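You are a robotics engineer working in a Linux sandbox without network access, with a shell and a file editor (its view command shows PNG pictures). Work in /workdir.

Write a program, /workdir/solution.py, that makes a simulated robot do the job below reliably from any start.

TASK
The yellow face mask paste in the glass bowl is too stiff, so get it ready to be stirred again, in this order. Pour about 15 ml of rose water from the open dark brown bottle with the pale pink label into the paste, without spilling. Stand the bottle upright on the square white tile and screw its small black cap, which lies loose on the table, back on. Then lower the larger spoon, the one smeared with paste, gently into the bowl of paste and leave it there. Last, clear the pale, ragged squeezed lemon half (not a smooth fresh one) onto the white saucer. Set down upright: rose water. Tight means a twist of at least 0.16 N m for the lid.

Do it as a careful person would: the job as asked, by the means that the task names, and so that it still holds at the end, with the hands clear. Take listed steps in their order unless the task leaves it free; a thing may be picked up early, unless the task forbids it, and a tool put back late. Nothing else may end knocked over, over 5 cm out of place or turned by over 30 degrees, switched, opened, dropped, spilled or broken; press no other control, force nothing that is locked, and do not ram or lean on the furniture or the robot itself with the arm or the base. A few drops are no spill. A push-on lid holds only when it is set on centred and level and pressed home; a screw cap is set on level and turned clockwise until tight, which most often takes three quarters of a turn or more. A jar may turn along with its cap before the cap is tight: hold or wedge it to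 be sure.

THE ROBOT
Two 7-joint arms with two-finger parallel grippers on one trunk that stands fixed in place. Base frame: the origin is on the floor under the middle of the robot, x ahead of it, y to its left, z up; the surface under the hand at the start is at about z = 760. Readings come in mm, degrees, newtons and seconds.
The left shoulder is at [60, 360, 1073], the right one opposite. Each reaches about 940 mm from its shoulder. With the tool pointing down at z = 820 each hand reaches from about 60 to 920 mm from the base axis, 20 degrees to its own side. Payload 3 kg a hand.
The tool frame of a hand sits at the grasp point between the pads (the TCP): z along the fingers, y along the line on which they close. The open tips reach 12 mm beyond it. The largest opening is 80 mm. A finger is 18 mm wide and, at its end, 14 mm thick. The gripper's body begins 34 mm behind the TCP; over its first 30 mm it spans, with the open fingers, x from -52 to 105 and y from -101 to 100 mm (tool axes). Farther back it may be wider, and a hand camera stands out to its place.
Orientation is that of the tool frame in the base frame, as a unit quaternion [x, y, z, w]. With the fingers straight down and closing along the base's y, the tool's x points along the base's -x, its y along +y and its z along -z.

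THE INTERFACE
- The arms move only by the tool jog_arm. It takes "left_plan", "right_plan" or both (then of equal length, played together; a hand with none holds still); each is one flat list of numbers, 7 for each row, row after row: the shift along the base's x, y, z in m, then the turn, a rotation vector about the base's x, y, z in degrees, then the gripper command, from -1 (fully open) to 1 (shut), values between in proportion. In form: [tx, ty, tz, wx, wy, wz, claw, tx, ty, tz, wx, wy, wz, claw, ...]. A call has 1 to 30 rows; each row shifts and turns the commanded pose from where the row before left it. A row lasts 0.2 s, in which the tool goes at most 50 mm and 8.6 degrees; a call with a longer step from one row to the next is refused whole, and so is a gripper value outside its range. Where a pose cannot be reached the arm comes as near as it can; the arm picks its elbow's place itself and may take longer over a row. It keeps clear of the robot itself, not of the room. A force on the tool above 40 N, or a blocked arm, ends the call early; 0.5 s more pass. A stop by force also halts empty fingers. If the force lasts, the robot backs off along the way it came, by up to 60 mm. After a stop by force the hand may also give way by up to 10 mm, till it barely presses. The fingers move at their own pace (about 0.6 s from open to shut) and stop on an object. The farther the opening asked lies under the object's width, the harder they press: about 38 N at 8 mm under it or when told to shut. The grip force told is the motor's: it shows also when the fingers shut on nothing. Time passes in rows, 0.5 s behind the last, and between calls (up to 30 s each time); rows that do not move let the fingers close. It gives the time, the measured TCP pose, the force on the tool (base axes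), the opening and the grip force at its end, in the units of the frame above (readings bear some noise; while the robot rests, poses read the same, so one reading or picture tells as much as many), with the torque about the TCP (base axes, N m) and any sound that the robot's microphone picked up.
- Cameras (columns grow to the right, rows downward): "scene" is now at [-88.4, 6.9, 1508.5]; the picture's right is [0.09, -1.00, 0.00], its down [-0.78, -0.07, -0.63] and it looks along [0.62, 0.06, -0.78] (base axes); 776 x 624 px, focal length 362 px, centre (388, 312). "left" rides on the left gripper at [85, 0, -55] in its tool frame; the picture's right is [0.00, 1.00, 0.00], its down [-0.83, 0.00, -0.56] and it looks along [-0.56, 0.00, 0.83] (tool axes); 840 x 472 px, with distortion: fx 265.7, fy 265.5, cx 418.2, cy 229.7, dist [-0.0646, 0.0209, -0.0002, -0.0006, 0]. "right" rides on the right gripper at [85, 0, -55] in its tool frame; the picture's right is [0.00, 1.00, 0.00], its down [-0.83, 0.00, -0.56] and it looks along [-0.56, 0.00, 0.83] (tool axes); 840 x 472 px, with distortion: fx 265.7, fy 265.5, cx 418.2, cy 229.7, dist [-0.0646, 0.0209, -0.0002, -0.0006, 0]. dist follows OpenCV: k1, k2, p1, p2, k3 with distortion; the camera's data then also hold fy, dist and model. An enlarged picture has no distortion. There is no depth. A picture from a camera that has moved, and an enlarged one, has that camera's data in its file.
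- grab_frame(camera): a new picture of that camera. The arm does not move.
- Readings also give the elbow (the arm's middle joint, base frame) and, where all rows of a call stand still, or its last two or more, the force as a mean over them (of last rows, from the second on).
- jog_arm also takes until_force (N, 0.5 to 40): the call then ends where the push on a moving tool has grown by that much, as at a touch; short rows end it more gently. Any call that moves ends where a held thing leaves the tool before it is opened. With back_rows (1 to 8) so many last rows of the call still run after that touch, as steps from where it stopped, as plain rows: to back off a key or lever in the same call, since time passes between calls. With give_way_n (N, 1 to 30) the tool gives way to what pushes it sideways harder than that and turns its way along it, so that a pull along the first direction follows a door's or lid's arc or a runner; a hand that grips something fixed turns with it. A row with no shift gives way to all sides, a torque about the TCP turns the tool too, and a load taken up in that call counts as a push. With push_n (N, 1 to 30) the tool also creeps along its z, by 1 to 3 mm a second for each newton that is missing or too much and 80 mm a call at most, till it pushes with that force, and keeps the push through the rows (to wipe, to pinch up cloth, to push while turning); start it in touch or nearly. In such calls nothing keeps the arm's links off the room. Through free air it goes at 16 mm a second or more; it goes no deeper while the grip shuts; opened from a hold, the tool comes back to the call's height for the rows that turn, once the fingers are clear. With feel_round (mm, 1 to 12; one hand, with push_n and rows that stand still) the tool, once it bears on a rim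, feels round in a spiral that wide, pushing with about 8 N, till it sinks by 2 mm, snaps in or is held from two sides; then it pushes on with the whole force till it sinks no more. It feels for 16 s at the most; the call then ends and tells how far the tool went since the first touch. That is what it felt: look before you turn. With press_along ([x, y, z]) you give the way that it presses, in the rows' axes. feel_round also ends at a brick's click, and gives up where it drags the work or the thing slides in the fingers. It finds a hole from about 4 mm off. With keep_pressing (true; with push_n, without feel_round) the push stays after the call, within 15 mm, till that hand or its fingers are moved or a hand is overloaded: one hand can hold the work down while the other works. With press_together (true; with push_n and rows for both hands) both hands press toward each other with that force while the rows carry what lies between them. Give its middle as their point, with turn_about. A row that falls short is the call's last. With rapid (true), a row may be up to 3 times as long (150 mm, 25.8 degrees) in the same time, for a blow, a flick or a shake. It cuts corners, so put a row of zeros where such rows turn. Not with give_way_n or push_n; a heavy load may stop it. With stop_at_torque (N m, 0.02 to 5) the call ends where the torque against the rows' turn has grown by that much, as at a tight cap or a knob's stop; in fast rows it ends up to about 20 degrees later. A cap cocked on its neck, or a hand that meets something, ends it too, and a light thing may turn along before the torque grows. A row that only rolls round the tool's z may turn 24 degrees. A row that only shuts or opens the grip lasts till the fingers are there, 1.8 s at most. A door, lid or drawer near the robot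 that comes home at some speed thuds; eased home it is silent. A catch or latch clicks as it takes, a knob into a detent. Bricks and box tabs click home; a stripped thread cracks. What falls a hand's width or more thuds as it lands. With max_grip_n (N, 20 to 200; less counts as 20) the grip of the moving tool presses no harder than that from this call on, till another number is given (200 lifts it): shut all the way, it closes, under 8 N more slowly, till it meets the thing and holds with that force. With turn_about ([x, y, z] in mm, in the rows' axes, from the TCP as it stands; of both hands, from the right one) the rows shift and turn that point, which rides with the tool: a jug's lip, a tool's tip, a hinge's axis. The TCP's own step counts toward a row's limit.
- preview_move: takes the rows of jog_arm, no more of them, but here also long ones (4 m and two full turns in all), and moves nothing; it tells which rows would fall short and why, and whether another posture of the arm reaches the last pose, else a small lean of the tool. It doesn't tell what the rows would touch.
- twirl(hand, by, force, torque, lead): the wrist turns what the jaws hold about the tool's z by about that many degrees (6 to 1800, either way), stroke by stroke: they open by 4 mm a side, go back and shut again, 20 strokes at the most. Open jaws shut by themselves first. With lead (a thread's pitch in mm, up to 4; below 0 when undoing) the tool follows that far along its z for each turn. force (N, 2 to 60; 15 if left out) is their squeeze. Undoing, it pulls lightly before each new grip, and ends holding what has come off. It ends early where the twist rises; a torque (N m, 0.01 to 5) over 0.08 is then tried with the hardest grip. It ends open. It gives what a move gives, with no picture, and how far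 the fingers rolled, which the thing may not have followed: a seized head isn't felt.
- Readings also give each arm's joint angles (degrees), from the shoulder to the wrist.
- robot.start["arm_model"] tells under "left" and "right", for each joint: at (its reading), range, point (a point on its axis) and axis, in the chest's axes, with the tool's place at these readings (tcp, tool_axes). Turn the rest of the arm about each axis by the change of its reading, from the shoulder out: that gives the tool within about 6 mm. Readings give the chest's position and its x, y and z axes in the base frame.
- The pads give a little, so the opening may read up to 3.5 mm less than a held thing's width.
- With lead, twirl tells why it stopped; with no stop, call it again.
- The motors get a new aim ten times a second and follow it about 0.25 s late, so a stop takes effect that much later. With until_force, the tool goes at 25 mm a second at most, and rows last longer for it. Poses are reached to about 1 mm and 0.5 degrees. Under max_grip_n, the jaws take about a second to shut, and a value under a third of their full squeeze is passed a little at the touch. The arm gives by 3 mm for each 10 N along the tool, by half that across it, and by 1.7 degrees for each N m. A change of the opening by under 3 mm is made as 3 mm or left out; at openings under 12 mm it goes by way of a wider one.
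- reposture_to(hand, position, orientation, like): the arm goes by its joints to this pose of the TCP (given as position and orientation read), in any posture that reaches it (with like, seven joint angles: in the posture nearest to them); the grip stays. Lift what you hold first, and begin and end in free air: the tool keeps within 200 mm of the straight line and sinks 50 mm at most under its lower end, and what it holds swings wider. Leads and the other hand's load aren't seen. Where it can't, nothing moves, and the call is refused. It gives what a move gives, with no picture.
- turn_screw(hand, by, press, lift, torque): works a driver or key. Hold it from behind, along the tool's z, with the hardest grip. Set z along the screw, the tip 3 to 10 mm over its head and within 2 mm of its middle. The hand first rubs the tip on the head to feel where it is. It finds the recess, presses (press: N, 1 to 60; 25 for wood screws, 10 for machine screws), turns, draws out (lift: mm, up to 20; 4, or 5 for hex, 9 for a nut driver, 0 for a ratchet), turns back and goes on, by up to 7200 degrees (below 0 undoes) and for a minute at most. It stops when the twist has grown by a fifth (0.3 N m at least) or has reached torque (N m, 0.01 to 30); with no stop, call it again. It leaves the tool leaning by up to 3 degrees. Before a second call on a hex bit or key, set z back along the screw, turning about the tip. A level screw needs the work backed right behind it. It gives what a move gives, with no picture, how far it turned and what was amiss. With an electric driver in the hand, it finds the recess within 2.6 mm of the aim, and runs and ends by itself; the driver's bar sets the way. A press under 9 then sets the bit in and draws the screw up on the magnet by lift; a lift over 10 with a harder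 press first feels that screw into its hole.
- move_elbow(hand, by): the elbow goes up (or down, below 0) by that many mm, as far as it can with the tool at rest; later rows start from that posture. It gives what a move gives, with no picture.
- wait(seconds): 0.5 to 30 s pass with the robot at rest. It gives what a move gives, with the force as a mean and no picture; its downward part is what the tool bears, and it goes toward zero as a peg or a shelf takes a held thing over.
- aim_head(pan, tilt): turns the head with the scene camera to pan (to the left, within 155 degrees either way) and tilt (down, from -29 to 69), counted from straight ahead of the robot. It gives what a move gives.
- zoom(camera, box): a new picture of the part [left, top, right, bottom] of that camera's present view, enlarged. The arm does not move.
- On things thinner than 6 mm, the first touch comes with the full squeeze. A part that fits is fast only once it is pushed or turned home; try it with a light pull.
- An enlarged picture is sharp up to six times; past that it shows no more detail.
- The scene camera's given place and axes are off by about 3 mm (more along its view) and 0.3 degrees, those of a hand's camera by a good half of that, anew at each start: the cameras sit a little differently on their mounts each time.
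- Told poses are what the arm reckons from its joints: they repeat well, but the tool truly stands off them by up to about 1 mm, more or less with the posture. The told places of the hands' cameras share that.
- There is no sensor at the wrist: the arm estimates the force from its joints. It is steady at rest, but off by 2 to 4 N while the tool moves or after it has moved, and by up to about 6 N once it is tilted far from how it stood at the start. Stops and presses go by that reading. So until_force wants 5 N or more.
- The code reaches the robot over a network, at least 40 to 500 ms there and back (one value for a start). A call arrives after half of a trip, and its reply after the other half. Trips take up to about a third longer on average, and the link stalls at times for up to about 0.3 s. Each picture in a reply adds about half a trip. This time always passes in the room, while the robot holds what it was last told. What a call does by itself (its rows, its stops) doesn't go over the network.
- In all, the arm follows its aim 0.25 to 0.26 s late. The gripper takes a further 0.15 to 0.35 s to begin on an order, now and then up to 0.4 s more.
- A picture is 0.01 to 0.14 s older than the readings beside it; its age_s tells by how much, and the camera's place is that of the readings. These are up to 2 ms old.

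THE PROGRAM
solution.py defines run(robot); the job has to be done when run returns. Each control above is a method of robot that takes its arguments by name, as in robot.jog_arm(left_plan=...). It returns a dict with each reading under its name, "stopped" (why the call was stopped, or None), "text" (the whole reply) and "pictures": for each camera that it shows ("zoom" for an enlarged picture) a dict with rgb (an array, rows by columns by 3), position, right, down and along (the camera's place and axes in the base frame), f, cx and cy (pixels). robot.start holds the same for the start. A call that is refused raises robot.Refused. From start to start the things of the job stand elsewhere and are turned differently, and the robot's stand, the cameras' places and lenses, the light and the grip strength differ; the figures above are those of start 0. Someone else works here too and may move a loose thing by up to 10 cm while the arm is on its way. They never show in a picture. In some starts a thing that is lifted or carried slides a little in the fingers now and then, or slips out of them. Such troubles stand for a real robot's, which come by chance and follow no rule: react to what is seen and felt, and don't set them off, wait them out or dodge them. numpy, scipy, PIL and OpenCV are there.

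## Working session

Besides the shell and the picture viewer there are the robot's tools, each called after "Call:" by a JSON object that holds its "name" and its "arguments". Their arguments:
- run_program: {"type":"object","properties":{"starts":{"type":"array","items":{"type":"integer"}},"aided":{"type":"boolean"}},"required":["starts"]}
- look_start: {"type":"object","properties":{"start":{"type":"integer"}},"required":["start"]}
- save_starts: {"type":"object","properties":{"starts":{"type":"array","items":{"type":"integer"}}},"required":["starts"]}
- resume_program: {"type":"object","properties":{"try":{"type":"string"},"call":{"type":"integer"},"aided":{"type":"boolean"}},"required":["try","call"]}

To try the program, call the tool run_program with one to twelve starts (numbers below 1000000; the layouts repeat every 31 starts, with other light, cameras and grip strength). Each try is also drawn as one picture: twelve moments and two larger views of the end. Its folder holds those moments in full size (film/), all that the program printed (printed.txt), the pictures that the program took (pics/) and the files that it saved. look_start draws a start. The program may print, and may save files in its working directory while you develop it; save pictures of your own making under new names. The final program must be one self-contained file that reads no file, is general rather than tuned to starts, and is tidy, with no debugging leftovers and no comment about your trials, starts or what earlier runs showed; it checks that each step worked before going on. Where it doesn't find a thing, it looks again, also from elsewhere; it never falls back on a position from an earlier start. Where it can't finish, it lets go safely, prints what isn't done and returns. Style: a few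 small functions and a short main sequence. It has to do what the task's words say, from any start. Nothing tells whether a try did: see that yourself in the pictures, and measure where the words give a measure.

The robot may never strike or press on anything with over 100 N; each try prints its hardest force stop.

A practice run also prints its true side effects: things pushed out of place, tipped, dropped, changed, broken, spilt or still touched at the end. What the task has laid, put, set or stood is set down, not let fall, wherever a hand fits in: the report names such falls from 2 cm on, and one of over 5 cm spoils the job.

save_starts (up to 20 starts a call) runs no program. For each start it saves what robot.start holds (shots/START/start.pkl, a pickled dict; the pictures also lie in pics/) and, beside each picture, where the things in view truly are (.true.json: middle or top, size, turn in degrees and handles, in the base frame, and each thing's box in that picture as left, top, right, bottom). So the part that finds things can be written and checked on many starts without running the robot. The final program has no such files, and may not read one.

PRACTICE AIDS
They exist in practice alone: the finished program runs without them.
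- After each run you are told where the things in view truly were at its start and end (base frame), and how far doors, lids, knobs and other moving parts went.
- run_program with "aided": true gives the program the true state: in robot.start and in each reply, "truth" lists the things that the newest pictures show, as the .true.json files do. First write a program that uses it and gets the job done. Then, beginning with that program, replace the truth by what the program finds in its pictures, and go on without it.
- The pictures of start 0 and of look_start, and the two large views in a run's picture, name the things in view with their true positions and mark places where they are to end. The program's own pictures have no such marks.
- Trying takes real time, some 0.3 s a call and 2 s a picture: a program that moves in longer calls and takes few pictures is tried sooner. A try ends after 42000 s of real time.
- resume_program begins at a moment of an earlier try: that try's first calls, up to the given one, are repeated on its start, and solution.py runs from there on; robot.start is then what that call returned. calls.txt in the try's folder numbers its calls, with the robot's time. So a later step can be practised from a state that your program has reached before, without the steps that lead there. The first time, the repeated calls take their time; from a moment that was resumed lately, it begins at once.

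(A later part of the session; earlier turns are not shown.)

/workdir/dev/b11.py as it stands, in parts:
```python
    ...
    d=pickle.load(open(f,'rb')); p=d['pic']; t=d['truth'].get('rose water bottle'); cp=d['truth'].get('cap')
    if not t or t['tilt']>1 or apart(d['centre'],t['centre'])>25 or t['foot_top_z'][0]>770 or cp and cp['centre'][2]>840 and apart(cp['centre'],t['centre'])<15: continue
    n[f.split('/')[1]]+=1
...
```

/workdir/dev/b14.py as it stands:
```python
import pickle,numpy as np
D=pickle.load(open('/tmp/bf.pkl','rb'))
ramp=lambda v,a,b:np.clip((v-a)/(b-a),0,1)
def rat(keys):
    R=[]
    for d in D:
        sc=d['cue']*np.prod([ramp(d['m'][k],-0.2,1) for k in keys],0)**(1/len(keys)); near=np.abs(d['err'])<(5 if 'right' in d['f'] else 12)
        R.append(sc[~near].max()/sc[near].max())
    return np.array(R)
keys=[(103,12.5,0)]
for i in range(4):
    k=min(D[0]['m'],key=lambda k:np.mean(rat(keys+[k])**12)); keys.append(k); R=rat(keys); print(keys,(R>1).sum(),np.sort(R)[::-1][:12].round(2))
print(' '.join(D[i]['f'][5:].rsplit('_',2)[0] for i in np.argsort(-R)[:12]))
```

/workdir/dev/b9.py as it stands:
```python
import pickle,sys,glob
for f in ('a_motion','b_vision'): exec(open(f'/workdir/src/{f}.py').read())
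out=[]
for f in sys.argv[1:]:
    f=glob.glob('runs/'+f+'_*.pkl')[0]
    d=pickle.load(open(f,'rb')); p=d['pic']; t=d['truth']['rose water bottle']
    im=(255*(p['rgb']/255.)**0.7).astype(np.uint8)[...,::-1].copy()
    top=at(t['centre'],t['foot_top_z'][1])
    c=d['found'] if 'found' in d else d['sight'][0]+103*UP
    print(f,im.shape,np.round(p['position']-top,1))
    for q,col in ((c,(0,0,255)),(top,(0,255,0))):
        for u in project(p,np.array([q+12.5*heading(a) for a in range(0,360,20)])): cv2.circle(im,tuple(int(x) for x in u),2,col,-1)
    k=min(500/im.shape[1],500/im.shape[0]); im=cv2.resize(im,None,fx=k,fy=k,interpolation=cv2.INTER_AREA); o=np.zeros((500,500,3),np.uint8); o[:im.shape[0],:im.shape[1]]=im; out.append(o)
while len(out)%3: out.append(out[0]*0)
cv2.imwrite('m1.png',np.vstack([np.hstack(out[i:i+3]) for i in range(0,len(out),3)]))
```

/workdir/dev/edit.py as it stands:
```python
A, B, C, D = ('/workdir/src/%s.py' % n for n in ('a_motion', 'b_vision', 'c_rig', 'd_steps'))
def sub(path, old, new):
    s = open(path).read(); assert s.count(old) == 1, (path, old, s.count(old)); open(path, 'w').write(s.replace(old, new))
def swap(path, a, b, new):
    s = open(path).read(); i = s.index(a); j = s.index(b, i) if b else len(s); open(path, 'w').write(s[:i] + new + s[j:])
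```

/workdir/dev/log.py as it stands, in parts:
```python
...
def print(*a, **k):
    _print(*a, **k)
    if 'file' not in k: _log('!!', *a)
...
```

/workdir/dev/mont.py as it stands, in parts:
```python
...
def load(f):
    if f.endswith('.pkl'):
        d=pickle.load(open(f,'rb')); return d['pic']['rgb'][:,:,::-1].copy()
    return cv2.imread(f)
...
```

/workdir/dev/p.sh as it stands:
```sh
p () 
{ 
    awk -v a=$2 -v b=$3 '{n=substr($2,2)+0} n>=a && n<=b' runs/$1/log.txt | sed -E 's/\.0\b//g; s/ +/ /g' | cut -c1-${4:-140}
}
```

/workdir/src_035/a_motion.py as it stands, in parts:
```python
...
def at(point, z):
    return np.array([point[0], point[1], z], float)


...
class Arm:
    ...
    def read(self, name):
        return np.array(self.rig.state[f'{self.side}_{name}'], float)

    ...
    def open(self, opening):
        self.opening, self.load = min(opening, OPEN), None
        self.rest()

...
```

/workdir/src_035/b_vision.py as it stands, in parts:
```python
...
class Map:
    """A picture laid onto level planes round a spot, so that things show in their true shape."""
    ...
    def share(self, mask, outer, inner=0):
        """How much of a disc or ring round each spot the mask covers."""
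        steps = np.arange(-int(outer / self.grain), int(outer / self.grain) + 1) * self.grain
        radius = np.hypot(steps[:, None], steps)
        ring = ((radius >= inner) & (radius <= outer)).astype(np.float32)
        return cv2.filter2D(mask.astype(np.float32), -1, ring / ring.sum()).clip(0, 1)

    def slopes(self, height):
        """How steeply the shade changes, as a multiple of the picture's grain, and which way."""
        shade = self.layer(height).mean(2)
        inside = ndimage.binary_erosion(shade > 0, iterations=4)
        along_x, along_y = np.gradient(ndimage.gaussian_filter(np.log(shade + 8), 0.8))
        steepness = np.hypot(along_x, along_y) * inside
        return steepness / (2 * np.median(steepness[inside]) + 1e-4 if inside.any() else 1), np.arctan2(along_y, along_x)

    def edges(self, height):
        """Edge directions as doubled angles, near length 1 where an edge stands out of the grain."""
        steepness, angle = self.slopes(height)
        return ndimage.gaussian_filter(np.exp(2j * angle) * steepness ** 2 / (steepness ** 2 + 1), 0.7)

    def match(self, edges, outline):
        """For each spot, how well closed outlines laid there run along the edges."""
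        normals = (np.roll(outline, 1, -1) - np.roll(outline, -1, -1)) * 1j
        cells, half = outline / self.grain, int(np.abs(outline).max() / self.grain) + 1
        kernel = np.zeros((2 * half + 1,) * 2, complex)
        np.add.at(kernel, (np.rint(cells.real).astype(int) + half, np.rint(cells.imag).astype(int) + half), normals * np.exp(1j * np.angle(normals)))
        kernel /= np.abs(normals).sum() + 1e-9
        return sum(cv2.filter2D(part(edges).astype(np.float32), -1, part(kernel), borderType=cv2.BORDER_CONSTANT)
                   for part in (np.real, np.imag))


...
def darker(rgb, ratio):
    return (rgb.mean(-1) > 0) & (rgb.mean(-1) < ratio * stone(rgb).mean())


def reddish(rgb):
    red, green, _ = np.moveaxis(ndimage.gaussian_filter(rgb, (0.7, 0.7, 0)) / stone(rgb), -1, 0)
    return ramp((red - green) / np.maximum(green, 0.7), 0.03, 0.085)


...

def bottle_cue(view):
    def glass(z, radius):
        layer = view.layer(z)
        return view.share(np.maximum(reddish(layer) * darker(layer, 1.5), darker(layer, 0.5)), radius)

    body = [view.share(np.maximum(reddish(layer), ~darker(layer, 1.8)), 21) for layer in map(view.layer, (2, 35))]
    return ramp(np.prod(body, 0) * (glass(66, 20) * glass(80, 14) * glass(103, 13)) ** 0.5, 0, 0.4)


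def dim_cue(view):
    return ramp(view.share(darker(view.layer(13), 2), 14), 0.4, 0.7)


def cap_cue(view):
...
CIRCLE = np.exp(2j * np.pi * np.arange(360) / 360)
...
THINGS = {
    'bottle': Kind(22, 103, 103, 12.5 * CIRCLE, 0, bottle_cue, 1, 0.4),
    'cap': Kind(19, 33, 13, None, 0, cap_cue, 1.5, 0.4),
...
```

View /workdir/m1.png

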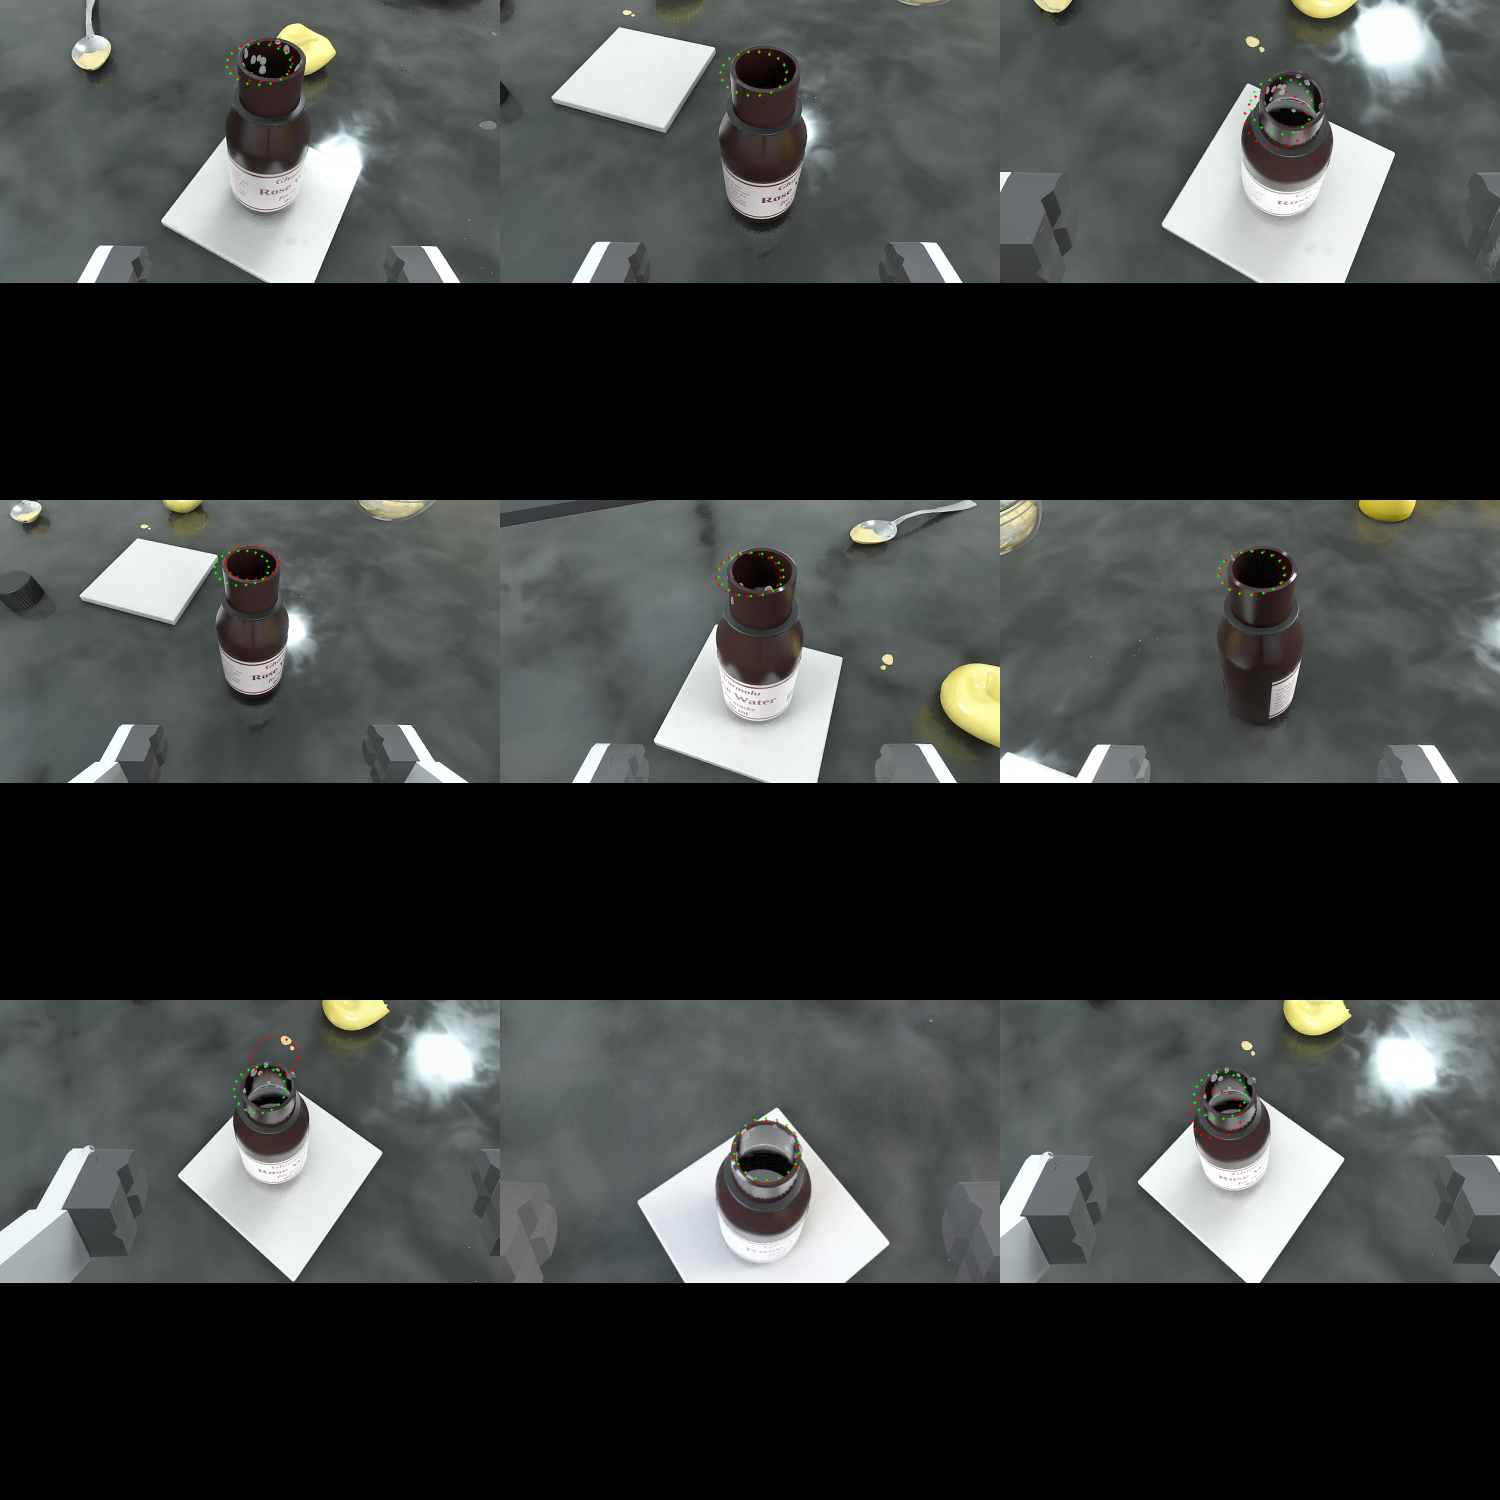

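```bash
cd /workdir && sed -i "s#^D=pickle.load(open('/tmp/bf.pkl','rb'))#D=[d for d in pickle.load(open('/tmp/bf.pkl','rb')) if d['f']>'runs/024']#; s/<(5 if 'right'/<(6 if 'right'/" dev/b14.py && cat >> dev/b14.py <<'E'
for keys in ([(103,12.5,0),(0,21.5,1)],[(103,12.5,0),(0,21.5,1),(82,13.55,1)],[(103,12.5,0),(0,21.5,1),(64,21.5,1)],[(103,12.5,0),(103,12.5,0),(0,21.5,1),(64,21.5,1),(82,13.55,1)]):
    R=rat(keys)**len(keys); print(keys,np.sort(R)[::-1][:12].round(2))
E
python3 dev/b14.py
```

```text
[(103, 12.5, 0), (0, 21.5, 1)] 0 [0.91 0.91 0.88 0.88 0.87 0.86 0.86 0.83 0.83 0.83 0.83 0.83]
[(103, 12.5, 0), (0, 21.5, 1), (82, 13.55, 1)] 0 [0.86 0.86 0.83 0.82 0.82 0.81 0.81 0.81 0.8  0.8  0.78 0.77]
[(103, 12.5, 0), (0, 21.5, 1), (82, 13.55, 1), (64, 21.5, 1)] 0 [0.85 0.81 0.8  0.79 0.78 0.78 0.77 0.77 0.76 0.75 0.75 0.75]
[(103, 12.5, 0), (0, 21.5, 1), (82, 13.55, 1), (64, 21.5, 1), (48, 22, 1)] 0 [0.83 0.82 0.8  0.79 0.79 0.77 0.76 0.76 0.75 0.74 0.74 0.74]
034_start139/143 035_start141/008 026_start88/086 035_start154/024 035_start154/173 035_start146/141 026_start72/086 035_start154/176 026_start90/148 034_start135/027 034_start138/176 035_start144/148
[(103, 12.5, 0), (0, 21.5, 1)] [0.83 0.83 0.78 0.77 0.76 0.75 0.75 0.7  0.7  0.69 0.69 0.69]
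[(103, 12.5, 0), (0, 21.5, 1), (82, 13.55, 1)] [0.63 0.63 0.58 0.55 0.55 0.53 0.53 0.52 0.52 0.51 0.47 0.45]
[(103, 12.5, 0), (0, 21.5, 1), (64, 21.5, 1)] [1.12 0.8  0.78 0.68 0.65 0.65 0.65 0.64 0.64 0.64 0.63 0.61]
[(103, 12.5, 0), (103, 12.5, 0), (0, 21.5, 1), (64, 21.5, 1), (82, 13.55, 1)] [0.45 0.45 0.39 0.34 0.34 0.34 0.3  0.29 0.29 0.29 0.28 0.26]
```

```bash
cd /workdir && cat >> dev/b14.py <<'E'
K=[(0,21.5,1),(82,13.55,1),(64,21.5,1)]
for KK in (K,K[:2]):
  for lo,hi in ((0.1,0.6),(0.2,0.6),(0.2,0.7),(0.1,0.7),(0.3,0.65)):
    R=[];G=[];A=[]
    for d in D:
        a=np.mean([d['m'][k] for k in KK],0); sc=d['cue']*d['m'][(103,12.5,0)]*ramp(a,lo,hi); near=np.abs(d['err'])<(6 if 'right' in d['f'] else 12)
        R.append(sc[~near].max()/sc[near].max()); G.append(sc[near].max()); A.append(a[np.where(near,sc,0).argmax()])
    print(len(KK),lo,hi,np.sort(R)[::-1][:6].round(2),np.sort(G)[:8].round(2),np.median(G).round(2),np.percentile(A,(0,5,50,95)).round(2))
E
python3 dev/b14.py | tail -10; grep -l "shots" dev/*.py | tr '\n' ' '; cat dev/v8.py | head -40
```

```text
3 0.1 0.6 [0.89 0.73 0.72 0.71 0.67 0.64] [0.34 0.37 0.37 0.38 0.38 0.38 0.39 0.39] 0.66 [0.51 0.56 0.64 0.76]
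3 0.2 0.6 [0.78 0.69 0.65 0.6  0.57 0.55] [0.34 0.37 0.37 0.38 0.38 0.38 0.38 0.39] 0.66 [0.51 0.57 0.64 0.76]
3 0.2 0.7 [0.62 0.61 0.58 0.49 0.48 0.48] [0.3  0.3  0.31 0.31 0.33 0.36 0.36 0.37] 0.59 [0.51 0.57 0.69 0.76]
3 0.1 0.7 [0.74 0.7  0.62 0.6  0.59 0.58] [0.31 0.31 0.32 0.33 0.34 0.36 0.36 0.37] 0.6 [0.51 0.56 0.69 0.76]
3 0.3 0.65 [0.55 0.51 0.48 0.43 0.42 0.4 ] [0.32 0.33 0.33 0.33 0.36 0.37 0.37 0.37] 0.62 [0.52 0.57 0.67 0.76]
2 0.1 0.6 [0.86 0.78 0.75 0.72 0.71 0.66] [0.33 0.33 0.35 0.36 0.37 0.38 0.38 0.38] 0.66 [0.47 0.56 0.71 0.81]
2 0.2 0.6 [0.76 0.68 0.67 0.66 0.61 0.57] [0.31 0.33 0.34 0.35 0.36 0.37 0.38 0.38] 0.66 [0.47 0.56 0.71 0.81]
2 0.2 0.7 [0.76 0.67 0.66 0.61 0.54 0.53] [0.24 0.26 0.27 0.28 0.31 0.31 0.32 0.32] 0.65 [0.47 0.57 0.73 0.81]
2 0.1 0.7 [0.86 0.78 0.75 0.68 0.66 0.64] [0.28 0.28 0.3  0.31 0.32 0.32 0.33 0.33] 0.66 [0.47 0.56 0.73 0.81]
2 0.3 0.65 [0.57 0.54 0.5  0.49 0.49 0.46] [0.22 0.27 0.28 0.29 0.31 0.33 0.33 0.34] 0.66 [0.47 0.58 0.71 0.81]
dev/c8.py dev/e3.py dev/e4.py dev/e5.py dev/k1.py dev/layouts.py # re-run the detector on saved close looks:  v8.py name glob...
exec(open('/workdir/dev/off.py').read()); exec(open('/workdir/src/b_vision.py').read())
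import pickle,glob
N={'bottle': 'rose water bottle', 'bowl': 'glass mixing bowl', 'tile': 'white test tile', 'spoon': 'dessert spoon','lemon': 'squeezed lemon half', 'saucer': 'saucer', 'cap': 'cap', 'empty bowl': 'empty glass bowl'}
name=sys.argv[1]; R={}
for g in sys.argv[2:]:
  for f in sorted(glob.glob(f'/workdir/runs/{g}/*_{name}_*.pkl')):
    d=pickle.load(open(f,'rb'))
    if d.get('name')!=name or d['reach']>30 or N[name] not in d['truth']: continue
    t=d['truth'][N[name]]; true=np.array(t['centre'],float)+(61*heading(t['yaw']) if name=='spoon' else 0)
    s=detect(d['pic'],name,d['centre'],25)
    R.setdefault((f.split('/')[-2],f.split('_')[-1][:-4]),[]).append('%s:%s%.0f/%.2f'%(f.split('/')[-1][:3],'' if apart(d['centre'],true)<25 else 'X',apart(s.place,true),s.score))
for k,v in R.items(): print(*k,' '.join(v[:12]))
```

```bash
cd /workdir && python3 - <<'E'
exec(open('dev/edit.py').read())
swap(B,'def bottle_cue','def dim_cue','''def bottle_cue(view):
    """Brown glass over a labelled body, with the near halves of foot, shoulder and collar in their places."""
    def glass(z, radius):
        layer = view.layer(z)
        return view.share(np.maximum(reddish(layer) * darker(layer, 1.5), darker(layer, 0.5)), radius)

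    body = [view.share(np.maximum(reddish(layer), ~darker(layer, 1.8)), 21) for layer in map(view.layer, (2, 35))]
    near = np.exp(1j * (np.angle(complex(*view.picture['position'][:2]) - view.spots.mean()) + 1.6 * CIRCLE.real))
    arcs = [view.match(view.edges(z), radius * near) for z, radius in ((0, 21.5), (64, 21.5), (82, 13.55))]
    return ramp(np.prod(body, 0) * (glass(66, 20) * glass(80, 14) * glass(103, 13)) ** 0.5, 0, 0.4) * ramp(np.mean(arcs, 0), 0.25, 0.62)


''')
sub(B,"bottle_cue, 1, 0.4)","bottle_cue, 1, 0.28)")
E
python3 dev/v8.py bottle '02[5-9]*' '03*' | cut -c1-150; cat dev/e5.py | head -30; ls runs/*/*big.pkl | sed 's/.*\/[0-9]*_//' | sort | uniq -c
```

```text
025_start31 scene 008:3/0.75 087:4/0.61 150:4/0.66
025_start31 right 022:2/0.86 025:1/0.78 111:0/0.55 114:1/0.55 174:0/0.56 177:1/0.51
026_start66 scene 008:2/0.68 088:1/0.63 122:1/0.64 157:1/0.65 190:1/0.64
026_start66 right 022:1/0.74 025:1/0.51
026_start70 scene 008:8/0.90 089:6/0.67
026_start70 right 024:1/0.78 027:2/0.61 114:0/0.58 117:2/0.52
026_start72 scene 008:9/0.69 086:10/0.75
026_start72 right 021:1/0.66 024:2/0.75 110:1/0.70 113:2/0.63 118:2/0.66 121:2/0.67
026_start75 scene 008:5/0.65 087:X5/0.57
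026_start75 right 022:1/0.69 025:2/0.71 111:X1/0.65 114:1/0.61
026_start85 scene 008:7/0.81 150:7/0.54 200:8/0.61
026_start85 right 022:0/0.59 025:1/0.68 162:1/0.56 165:1/0.34 224:1/0.52 227:1/0.56
026_start86 scene 008:2/0.67 073:4/0.53
026_start86 right 022:1/0.66 025:1/0.49 097:1/0.57 100:2/0.65
026_start88 scene 008:9/0.80 086:8/0.63 148:35/0.01 190:35/0.01 232:35/0.01
026_start88 right 021:1/0.79 024:1/0.83 110:1/0.65 113:2/0.62
026_start90 scene 008:4/0.88 043:4/0.89 121:5/0.70
026_start90 right 022:1/0.74 025:2/0.62 055:1/0.78 058:1/0.57 145:1/0.73 148:2/0.67
029_start85 scene 008:7/0.80
029_start85 right 022:0/0.63 025:1/0.73
030_start85 scene 008:7/0.84 130:6/0.64 164:6/0.66 201:6/0.64 238:6/0.64 275:6/0.64 312:6/0.62
030_start85 right 021:1/0.81 024:2/0.85
031_start98 scene 008:2/0.80 027:2/0.80
032_start100 scene 008:8/0.86 022:8/0.86
032_start102 scene 008:3/0.85 021:3/0.83
032_start99 scene 008:6/0.73 024:6/0.79
033_start127 scene 008:5/0.74 138:5/0.57
033_start127 right 029:1/0.83 032:2/0.74 157:2/0.57 160:1/0.71
034_start129 scene 008:8/0.79 095:8/0.74 219:4/0.69
034_start129 right 025:1/0.81 028:2/0.69 110:2/0.65 113:2/0.66 232:1/0.62 235:0/0.56
034_start130 scene 008:2/0.79 130:2/0.73
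034_start130 right 021:0/0.75 024:3/0.63 140:1/0.70 143:0/0.73
034_start131 scene 008:5/0.78 127:X237/0.00 183:X237/0.00 239:X237/0.00 295:X237/0.00 351:X237/0.00 407:X237/0.00 463:X241/-0.00
034_start131 right 022:1/0.78 025:1/0.75 163:X244/-0.00 219:X244/0.00 275:X245/-0.00 331:X244/-0.00 387:X244/-0.00 443:X244/-0.00 499:X244/-0.00
034_start133 scene 008:6/0.87 131:6/0.66
034_start133 right 022:0/0.76 025:1/0.51 141:1/0.67 144:1/0.71
034_start135 scene 008:5/0.77 133:4/0.78
034_start135 right 024:1/0.81 027:1/0.60 146:1/0.55 149:1/0.60
034_start136 scene 008:2/0.67 134:1/0.62
034_start136 right 025:1/0.74 028:1/0.83 148:1/0.58 151:1/0.53
034_start138 scene 008:6/0.72 165:3/0.72
034_start138 right 023:0/0.83 026:1/0.76 176:1/0.64 179:0/0.60
034_start139 scene 008:4/0.74 131:X5/0.59
034_start139 right 022:1/0.80 025:1/0.60 141:X16/0.00 143:1/0.49 148:1/0.58 151:1/0.58
035_start140 scene 008:7/0.79 165:X9/0.56 166:9/0.55 184:X9/0.56 185:9/0.54 215:X9/0.54 233:X9/0.55 263:X9/0.55 264:9/0.56 282:X9/0.54 311:X9/0.65 332
035_start140 right 023:1/0.73 026:2/0.67
035_start141 scene 008:10/0.85 134:8/0.60
035_start141 right 025:1/0.73 028:2/0.70 147:0/0.71 150:0/0.76
035_start142 scene 008:1/0.85 130:2/0.66
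035_start142 right 021:1/0.65 024:1/0.76 140:2/0.77 143:1/0.72
035_start143 scene 008:3/0.74 167:5/0.63
035_start143 right 025:1/0.82 028:3/0.58 180:1/0.60 183:2/0.67
035_start144 scene 008:9/0.85 134:12/0.49 135:11/0.50
035_start144 right 025:1/0.79 028:2/0.58 148:3/0.57 151:8/0.24 156:2/0.60 159:8/0.31
035_start145 scene 008:1/0.63 133:2/0.56 134:2/0.56
035_start145 right 024:1/0.76 027:2/0.77 148:1/0.62 151:1/0.60
035_start146 scene 008:3/0.83 131:X3/0.53 251:X195/0.00 278:X195/0.00 305:X195/0.00 323:X195/0.00 355:X196/0.00 373:X195/0.00 402:X195/0.00 420:X195/0
035_start146 right 022:1/0.76 025:1/0.62 141:0/0.57 144:1/0.47 149:0/0.50 152:2/0.49 261:X163/0.00 263:X176/0.00
035_start149 scene 008:9/0.70 129:8/0.58 178:7/0.57
035_start149 right 022:1/0.77 025:1/0.61 141:1/0.59 144:1/0.43 189:1/0.63 192:2/0.64
035_start151 scene 008:4/0.81
035_start151 right 024:0/0.83 027:2/0.78
035_start153 scene 008:8/0.63 157:8/0.43 212:X9/0.63
035_start153 right 021:0/0.79 024:2/0.90 168:X13/0.01 170:0/0.55 175:1/0.55 178:2/0.61 222:1/0.61 225:1/0.70
035_start154 scene 008:5/0.75 163:5/0.82
035_start154 right 021:2/0.74 024:3/0.46 173:2/0.72 176:2/0.62
# yellow things in the whole start pictures
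import pickle,glob,sys
for f in ('a_motion','b_vision'): exec(open(f'/workdir/src/{f}.py').read())
sys.path.insert(0,'dev'); from layouts import layout
o=[]
for n in range(31):
    T=layout(n); p=pickle.load(open(f'shots/{n}/start.pkl','rb'))['pictures']['scene']; c=np.array(T['squeezed lemon half']['centre'],float); b=T['glass mixing bowl']['centre']
    q=dict(p,rgb=(p['rgb']*1.4).clip(0,255).astype(np.uint8),whole=p); bowl=[(b[0],b[1],57,0)]
    s=detect(q,'lemon',MIDDLE,560,bowl); t=detect(q,'lemon',MIDDLE,560,[(c[0],c[1],50,0)]+bowl)
    o.append('%.2f/%.0f/%.2f'%(s.score,apart(s.place,c),t.score))
print(*o)
      4 bottle_rightbig.pkl
      4 cap_leftbig.pkl
      4 cap_rightbig.pkl
     14 cap_scenebig.pkl
```

```bash
cd /workdir && . dev/p.sh; head -3 runs/035_start144/log.txt; grep -E "mouth|bottle" runs/035_start144/log.txt | sed -E 's/\.0\b//g; s/ +/ /g' | cut -c1-150 | head -44 | tail -38; python3 dev/b9.py 035_start144/028 035_start144/148 035_start144/151 035_start144/159 035_start144/123 035_start144/162
```

```text
   0.0 #0 camera error [-1.1  1.   2.3] 0.60
   0.0 #0 camera error [ 0.5 -2.3 -2. ] 0.63
   0.0 #0 ==== STEP pour the rose water
 63.3 #39 in hand right rose water bottle [ 0.7 0.4 -2.5] tilt 0 pitch 22 w 42.5
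 64.3 #42 mouth [590.8 100.2 877.1] 0.73 guess [590.8 99.9 876.8] true [591, 100, 825] yaw 167 tilt 0 z [773, 876]
 66.2 #45 mouth [590.9 100.6 891.1] 0.73 guess [591.2 100.7 890.8] true [591, 100, 839] yaw 167 tilt 0 z [787, 890]
 68 #48 mouth [590.8 100.2 905. ] 0.73 guess [591.1 100.2 904.9] true [591, 100, 853] yaw 167 tilt 0 z [801, 904]
 90 #59 tilt_bottle ANGLE 77.6 mouth [ 48.2 0.2 -22.4]
 100.1 #64 mouth [591.3 100.1 864.2] 0.54 guess [590.5 100.5 863.6] true [592, 100, 811] yaw 166 tilt 0 z [760, 863]
 106.3 #68 mouth [591.4 100. 863.8] 0.51 guess [591.7 100.2 862.5] true [592, 100, 811] yaw 166 tilt 0 z [760, 863]
 110.5 #75 mouth [591.7 99.9 878.1] 0.60 guess [591.6 99.7 876.7] true [592, 100, 826] yaw 166 tilt 0 z [774, 877]
 112.5 #78 mouth [592. 100.1 891.6] 0.58 guess [592. 100.1 890.3] true [592, 100, 839] yaw 166 tilt 0 z [788, 891]
 114.4 #81 mouth [592.3 100.7 905.9] 0.57 guess [592.1 100.6 905. ] true [592, 101, 854] yaw 166 tilt 0 z [802, 905]
 137.3 #92 tilt_bottle ANGLE 79.5 mouth [ 49.1 -0.2 -22.4]
 147.2 #97 mouth [592.1 100.3 863.5] 0.51 guess [592.4 100.4 862.6] true [592, 100, 811] yaw 166 tilt 0 z [760, 863]
 153.5 #101 mouth [592.1 100.3 863.6] 0.50 guess [592. 100.6 862.8] true [592, 100, 811] yaw 166 tilt 0 z [760, 863]
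 153.5 #104 ==== STEP stand the bottle on the tile
 157.7 #108 mouth [591.7 99.7 877.9] 0.56 guess [592.1 100.3 877. ] true [592, 100, 826] yaw 166 tilt 0 z [774, 877]
 159.6 #111 mouth [591.8 99.4 891.6] 0.54 guess [592. 99.9 890.8] true [592, 99, 840] yaw 166 tilt 0 z [788, 891]
 161.5 #114 mouth [591.9 99.3 905.9] 0.54 guess [592. 99.6 904.6] true [592, 99, 854] yaw 166 tilt 0 z [802, 905]
 176.1 #123 mouth [ 640.3 -282.2 864.9] 0.54 guess [ 643.1 -284.6 869.8] true [643, -284, 818] yaw 166 tilt 0 z [767, 870]
 180.7 #128 ==== done stand the bottle on the tile
 189.6 #133 see bottle scene reach 560 [ 630.5 -275.4] 0.54 err [-12.5 8.6] 
 189.6 #134 see bottle scene reach 25 [ 632.1 -276.3] 0.57 err [-10.9 7.7] 
 189.6 #134 see bottle scene reach 560 [ 659.7 -286. ] 0.42 err [16.7 -2. ] 
 189.6 #135 see bottle scene reach 25 [ 654.1 -286.7] 0.52 err [11.1 -2.7] 
 189.6 #135 see bottle scene reach 560 [ 635.8 -305. ] 0.02 err [ -7.2 -21. ] LOW
 189.6 #135 see bottle scene reach 560 [ 635.9 -245.8] 0.01 err [-7.1 38.2] LOW
 232.9 #148 see bottle right reach 25 [ 645.7 -289.6] 0.69 err [ 2.7 -5.6] 
 235.1 #151 see bottle right reach 25 [ 637.3 -274.1] 0.57 err [-5.7 9.9] 
 239.5 #156 see bottle right reach 25 [ 644.5 -286.8] 0.72 err [ 1.5 -2.8] 
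 241.7 #159 see bottle right reach 25 [ 637.8 -275.2] 0.58 err [-5.2 8.8] 
 244.7 #160 MOVED rose water bottle [643, -284, 818] -> [641, -280, 819] yaw 165 tilt 3 z [766, 872]
 244.7 #162 mouth [ 640.8 -278. 851.9] 0.58 guess [ 638.2 -275.1 863. ] true [641, -280, 819] yaw 165 tilt 3 z [766, 872]
 246.4 #163 MOVED rose water bottle [641, -280, 819] -> [642, -283, 818] yaw 165 tilt 0 z [767, 870]
 247.8 #164 in hand right rose water bottle [ 5. 0.4 -10. ] tilt 0 pitch 22.1 w 41.4
 247.8 #166 mouth [ 643.1 -282.5 870.8] 0.61 guess [ 640.2 -277.8 862.6] true [643, -282, 818] yaw 165 tilt 0 z [767, 870]
 296.2 #194 stroke angle 40 twist 0.04 cap [643, -283, 866] yaw 21 tilt 0 z [856, 876] bottle [643, -283, 819] yaw 165 tilt 0 z [767, 870]
 304.4 #198 stroke angle 40 twist -0.02 cap [643, -282, 866] yaw -19 tilt 0 z [856, 876] bottle [643, -282, 819] yaw 165 tilt 0 z [767, 870]
 311.6 #202 stroke angle 40 twist 0.02 cap [643, -283, 865] yaw -59 tilt 0 z [855, 875] bottle [643, -283, 819] yaw 165 tilt 0 z [767, 870]
 318.5 #206 stroke angle 40 twist 0.02 cap [643, -283, 865] yaw -99 tilt 0 z [855, 875] bottle [643, -282, 819] yaw 165 tilt 0 z [767, 870]
runs/035_start144/028_bottle_right.pkl (475, 840, 3) [-69.4  61.1  77.6]
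runs/035_start144/148_bottle_right.pkl (475, 840, 3) [ 42.1 -79.  181.6]
runs/035_start144/151_bottle_right.pkl (475, 840, 3) [ 47.9 -86.2  71.1]
runs/035_start144/159_bottle_right.pkl (475, 840, 3) [ 46.4 -84.   70.3]
runs/035_start144/123_ring.pkl (475, 840, 3) [-13.4  12.3  48.1]
runs/035_start144/162_ring.pkl (475, 840, 3) [  5.2 -11.6  39.5]
```

View /workdir/m1.png

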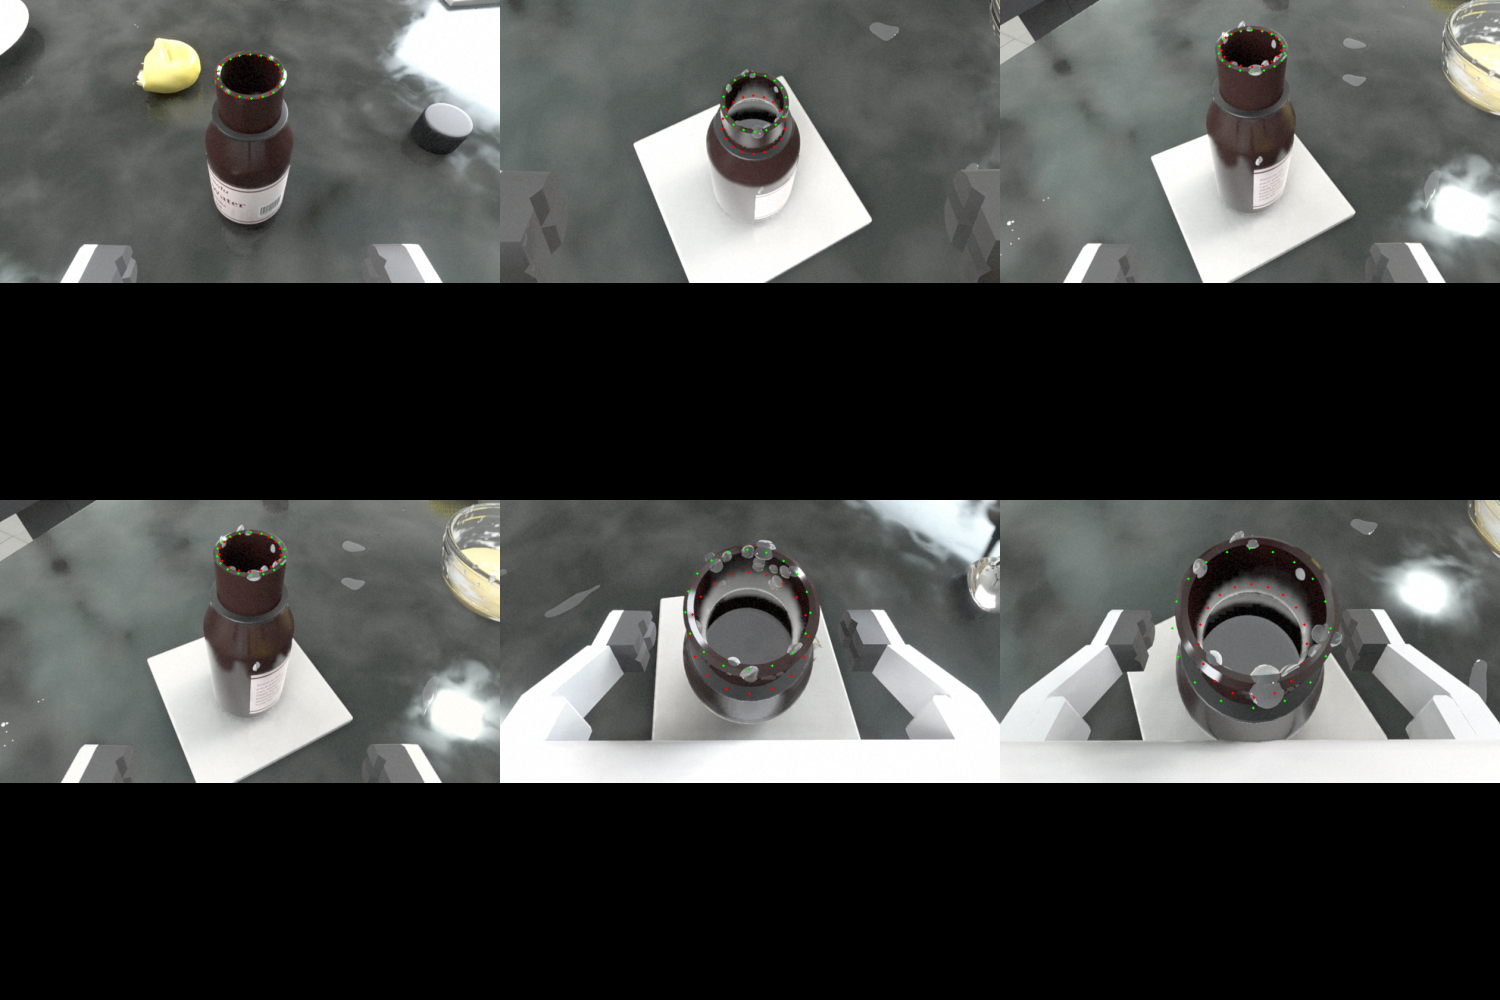

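```bash
cd /workdir && cat > dev/r2.py <<'E'
# volumes for the mouth fit
import pickle,sys,glob,collections
for f in ('a_motion','b_vision'): exec(open(f'/workdir/src/{f}.py').read())
out=[]
for f in sorted(glob.glob('runs/02[5-9]*/*_ring.pkl')+glob.glob('runs/03*/*_ring.pkl')):
    d=pickle.load(open(f,'rb'))
    if len(d.get('outlines',()))!=2: continue
    p=d['pic']; t=d['truth']['rose water bottle']; true=at(t['centre'],t['foot_top_z'][1]); c=d['centre']
    if t['tilt']>1 or np.linalg.norm(true-c)>9: continue
    tile=abs(true[2]-870)<1.5
    if not tile and hash(f)%3: continue
    v=Map(p,c,10+1.25*13.55+1.5,0.15); e=v.edges(0); near=np.abs(v.spots-complex(*c[:2]))<10
    L=v.layer(0); r,g,b=np.moveaxis(ndimage.gaussian_filter(L,(2,2,0)),-1,0); red=(r-g)/(r+g+10)
    near[1::2]=False; near[:,1::2]=False
    F=[];P=[]
    for s in np.geomspace(0.8,1.25,41):
        ring=lambda m:v.share(m,13.3*s,11.7*s)[near]
        F.append([v.match(e,s*11.5*CIRCLE)[near],v.match(e,s*13.55*CIRCLE)[near],v.match(e,s*12.5*CIRCLE)[near],ring(ramp(red,0.02,0.08))])
        seen=np.c_[v.spots[near].real,v.spots[near].imag,np.full(near.sum(),c[2])]; P.append(np.linalg.norm(p['position']+(seen-p['position'])/s-true,axis=1))
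    F=np.array(F).transpose(1,0,2).reshape(4,-1); P=np.ravel(P); k=(F[0]+F[1])>0.35
    out.append((f,tile,F[:,k].astype('f4'),P[k].astype('f4')))
pickle.dump(out,open('/tmp/rf.pkl','wb')); print(len(out))
E
time python3 dev/r2.py
cat > dev/r3.py <<'E'
import pickle,numpy as np
D=pickle.load(open('/tmp/rf.pkl','rb'))
ramp=lambda v,a,b:np.clip((v-a)/(b-a),0,1)
def ev(n,fn):
    R=[];G=[]
    for f,t,F,P in D:
        s=fn(*F); G.append(s[P<2.6].max()); R.append(s[P>3.6].max(initial=0)/G[-1])
    print(n.ljust(12),np.sort(R)[::-1][:10].round(2),np.sort(G)[:5].round(2),np.median(G).round(2),[D[i][0][5:-9] for i in np.argsort(R)[::-1][:3]])
ev('now',lambda a,b,m,r:(a+b)/2)
ev('min',lambda a,b,m,r:np.minimum(a,b))
ev('-mid',lambda a,b,m,r:(a+b-m)/2)
ev('-2mid',lambda a,b,m,r:(a+b)/2-m)
ev('red',lambda a,b,m,r:(a+b)/2*r)
ev('red ramp',lambda a,b,m,r:(a+b)/2*ramp(r,0,0.5))
ev('red+',lambda a,b,m,r:(a+b+r)/3)
E
python3 dev/r3.py
```

```text
199
now          [1.1  0.99 0.98 0.96 0.96 0.94 0.94 0.94 0.93 0.93] [0.49 0.5  0.5  0.51 0.53] 0.66 ['035_start144/123', '035_start153/201', '034_start138/095']
min          [1.13 1.06 1.06 1.05 1.04 1.03 1.01 1.01 1.   0.98] [0.44 0.45 0.45 0.45 0.45] 0.59 ['035_start144/123', '034_start135/122', '035_start144/166']
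-mid         [1.07 1.06 1.01 0.99 0.98 0.97 0.96 0.95 0.95 0.94] [0.34 0.36 0.37 0.37 0.39] 0.52 ['034_start138/099', '034_start138/095', '035_start145/122']
-2mid        [1.46 1.45 1.16 1.16 1.16 1.15 1.13 1.13 1.12 1.12] [0.24 0.26 0.28 0.28 0.28] 0.44 ['034_start138/095', '034_start138/099', '035_start153/130']
red          [1.01 0.97 0.96 0.95 0.94 0.94 0.92 0.91 0.89 0.89] [0.22 0.24 0.24 0.25 0.26] 0.45 ['034_start135/122', '035_start144/123', '026_start86/062']
red ramp     [1.01 0.96 0.94 0.93 0.93 0.9  0.89 0.88 0.86 0.86] [0.44 0.49 0.49 0.49 0.5 ] 0.66 ['034_start135/122', '035_start142/119', '035_start149/167']
red+         [0.97 0.96 0.94 0.93 0.93 0.91 0.91 0.9  0.9  0.89] [0.5  0.51 0.51 0.52 0.52] 0.66 ['035_start142/119', '035_start144/123', '026_start86/062']
real	5m27.286s
user	5m23.975s
sys	0m1.704s
```

```bash
cd /workdir && cat > dev/r4.py <<'E'
import pickle,sys,glob,collections
for f in ('a_motion','b_vision'): exec(open(f'/workdir/src/{f}.py').read())
D=pickle.load(open('/tmp/rf.pkl','rb'))
R=[((F[0]+F[1])[P>3.6].max(initial=0)/(F[0]+F[1])[P<2.6].max(),f) for f,t,F,P in D]
out=[]
for _,f in sorted(R)[::-1][:50]:
    d=pickle.load(open(f,'rb'))
    p=d['pic']; t=d['truth']['rose water bottle']; true=at(t['centre'],t['foot_top_z'][1]); c=d['centre']
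    v=Map(p,c,10+1.25*13.55+1.5,0.15); near=np.abs(v.spots-complex(*c[:2]))<10
    st,an=v.slopes(0)
    def E(w): return ndimage.gaussian_filter(np.exp(2j*an)*w,0.7)
    Es=[E(st**2/(st**2+1)),E(st**2/(st**2+1+ndimage.gaussian_filter(st,4)**2)),E(st**2/(st**2+1)*(st>ndimage.gaussian_filter(st,2.5))),E(st**2/(st**2+1)*(st>ndimage.median_filter(st,11)))]
    L=v.layer(0); r,g,b=np.moveaxis(ndimage.gaussian_filter(L,(2,2,0)),-1,0); red=ramp((r-g)/(r+g+10),0.02,0.08)
    near[1::2]=False; near[:,1::2]=False
    F=[];P=[]
    for s in np.geomspace(0.8,1.25,41):
        F.append([v.match(e,s*d['outlines'])[near] for e in Es]+[v.share(red,13.3*s,11.7*s)[near],v.share(red,17*s,14.5*s)[near]])
        seen=np.c_[v.spots[near].real,v.spots[near].imag,np.full(near.sum(),c[2])]; P.append(np.linalg.norm(p['position']+(seen-p['position'])/s-true,axis=1))
    F=np.array(F).transpose(1,0,2).reshape(6,-1); P=np.ravel(P); k=F[0]>0.2
    out.append((f,0,F[:,k].astype('f4'),P[k].astype('f4')))
pickle.dump(out,open('/tmp/rf2.pkl','wb')); print(len(out))
E
time python3 dev/r4.py
sed 's/rf.pkl/rf2.pkl/; /^ev(/d' dev/r3.py > dev/r5.py; cat >> dev/r5.py <<'E'
for i in range(4):
    ev('e%d'%i,lambda *F:F[i])
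    ev('e%d red'%i,lambda *F:F[i]*ramp(F[4]-F[5],-0.3,0.5))
E
python3 dev/r5.py
```

```text
50
e0           [1.09 1.01 0.98 0.97 0.97 0.97 0.96 0.95 0.94 0.94] [0.49 0.52 0.54 0.54 0.56] 0.62 ['035_start144/123', '035_start153/201', '034_start138/095']
e0 red       [0.88 0.81 0.8  0.78 0.77 0.77 0.76 0.75 0.75 0.75] [0.47 0.5  0.5  0.51 0.52] 0.62 ['034_start138/182', '034_start135/152', '035_start141/157']
e1           [1.01 0.93 0.93 0.93 0.91 0.91 0.9  0.9  0.9  0.9 ] [0.35 0.36 0.36 0.4  0.4 ] 0.45 ['035_start144/123', '035_start143/156', '034_start138/095']
e1 red       [0.77 0.72 0.7  0.69 0.69 0.69 0.68 0.67 0.67 0.67] [0.34 0.34 0.35 0.35 0.36] 0.45 ['034_start138/182', '034_start135/152', '035_start141/157']
e2           [0.97 0.92 0.92 0.92 0.91 0.9  0.88 0.88 0.87 0.87] [0.41 0.42 0.43 0.45 0.46] 0.51 ['035_start144/123', '025_start31/076', '034_start138/099']
e2 red       [0.78 0.75 0.69 0.68 0.67 0.67 0.66 0.66 0.66 0.66] [0.39 0.39 0.4  0.41 0.43] 0.51 ['034_start138/182', '034_start135/152', '034_start138/095']
e3           [1.02 0.93 0.92 0.91 0.9  0.9  0.9  0.89 0.89 0.89] [0.46 0.47 0.49 0.5  0.51] 0.58 ['035_start144/123', '035_start154/152', '035_start145/122']
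e3 red       [0.82 0.73 0.72 0.71 0.69 0.69 0.69 0.68 0.68 0.68] [0.44 0.45 0.45 0.47 0.48] 0.58 ['034_start138/182', '035_start149/167', '034_start135/152']
real	1m51.616s
user	1m51.450s
sys	0m0.405s
```

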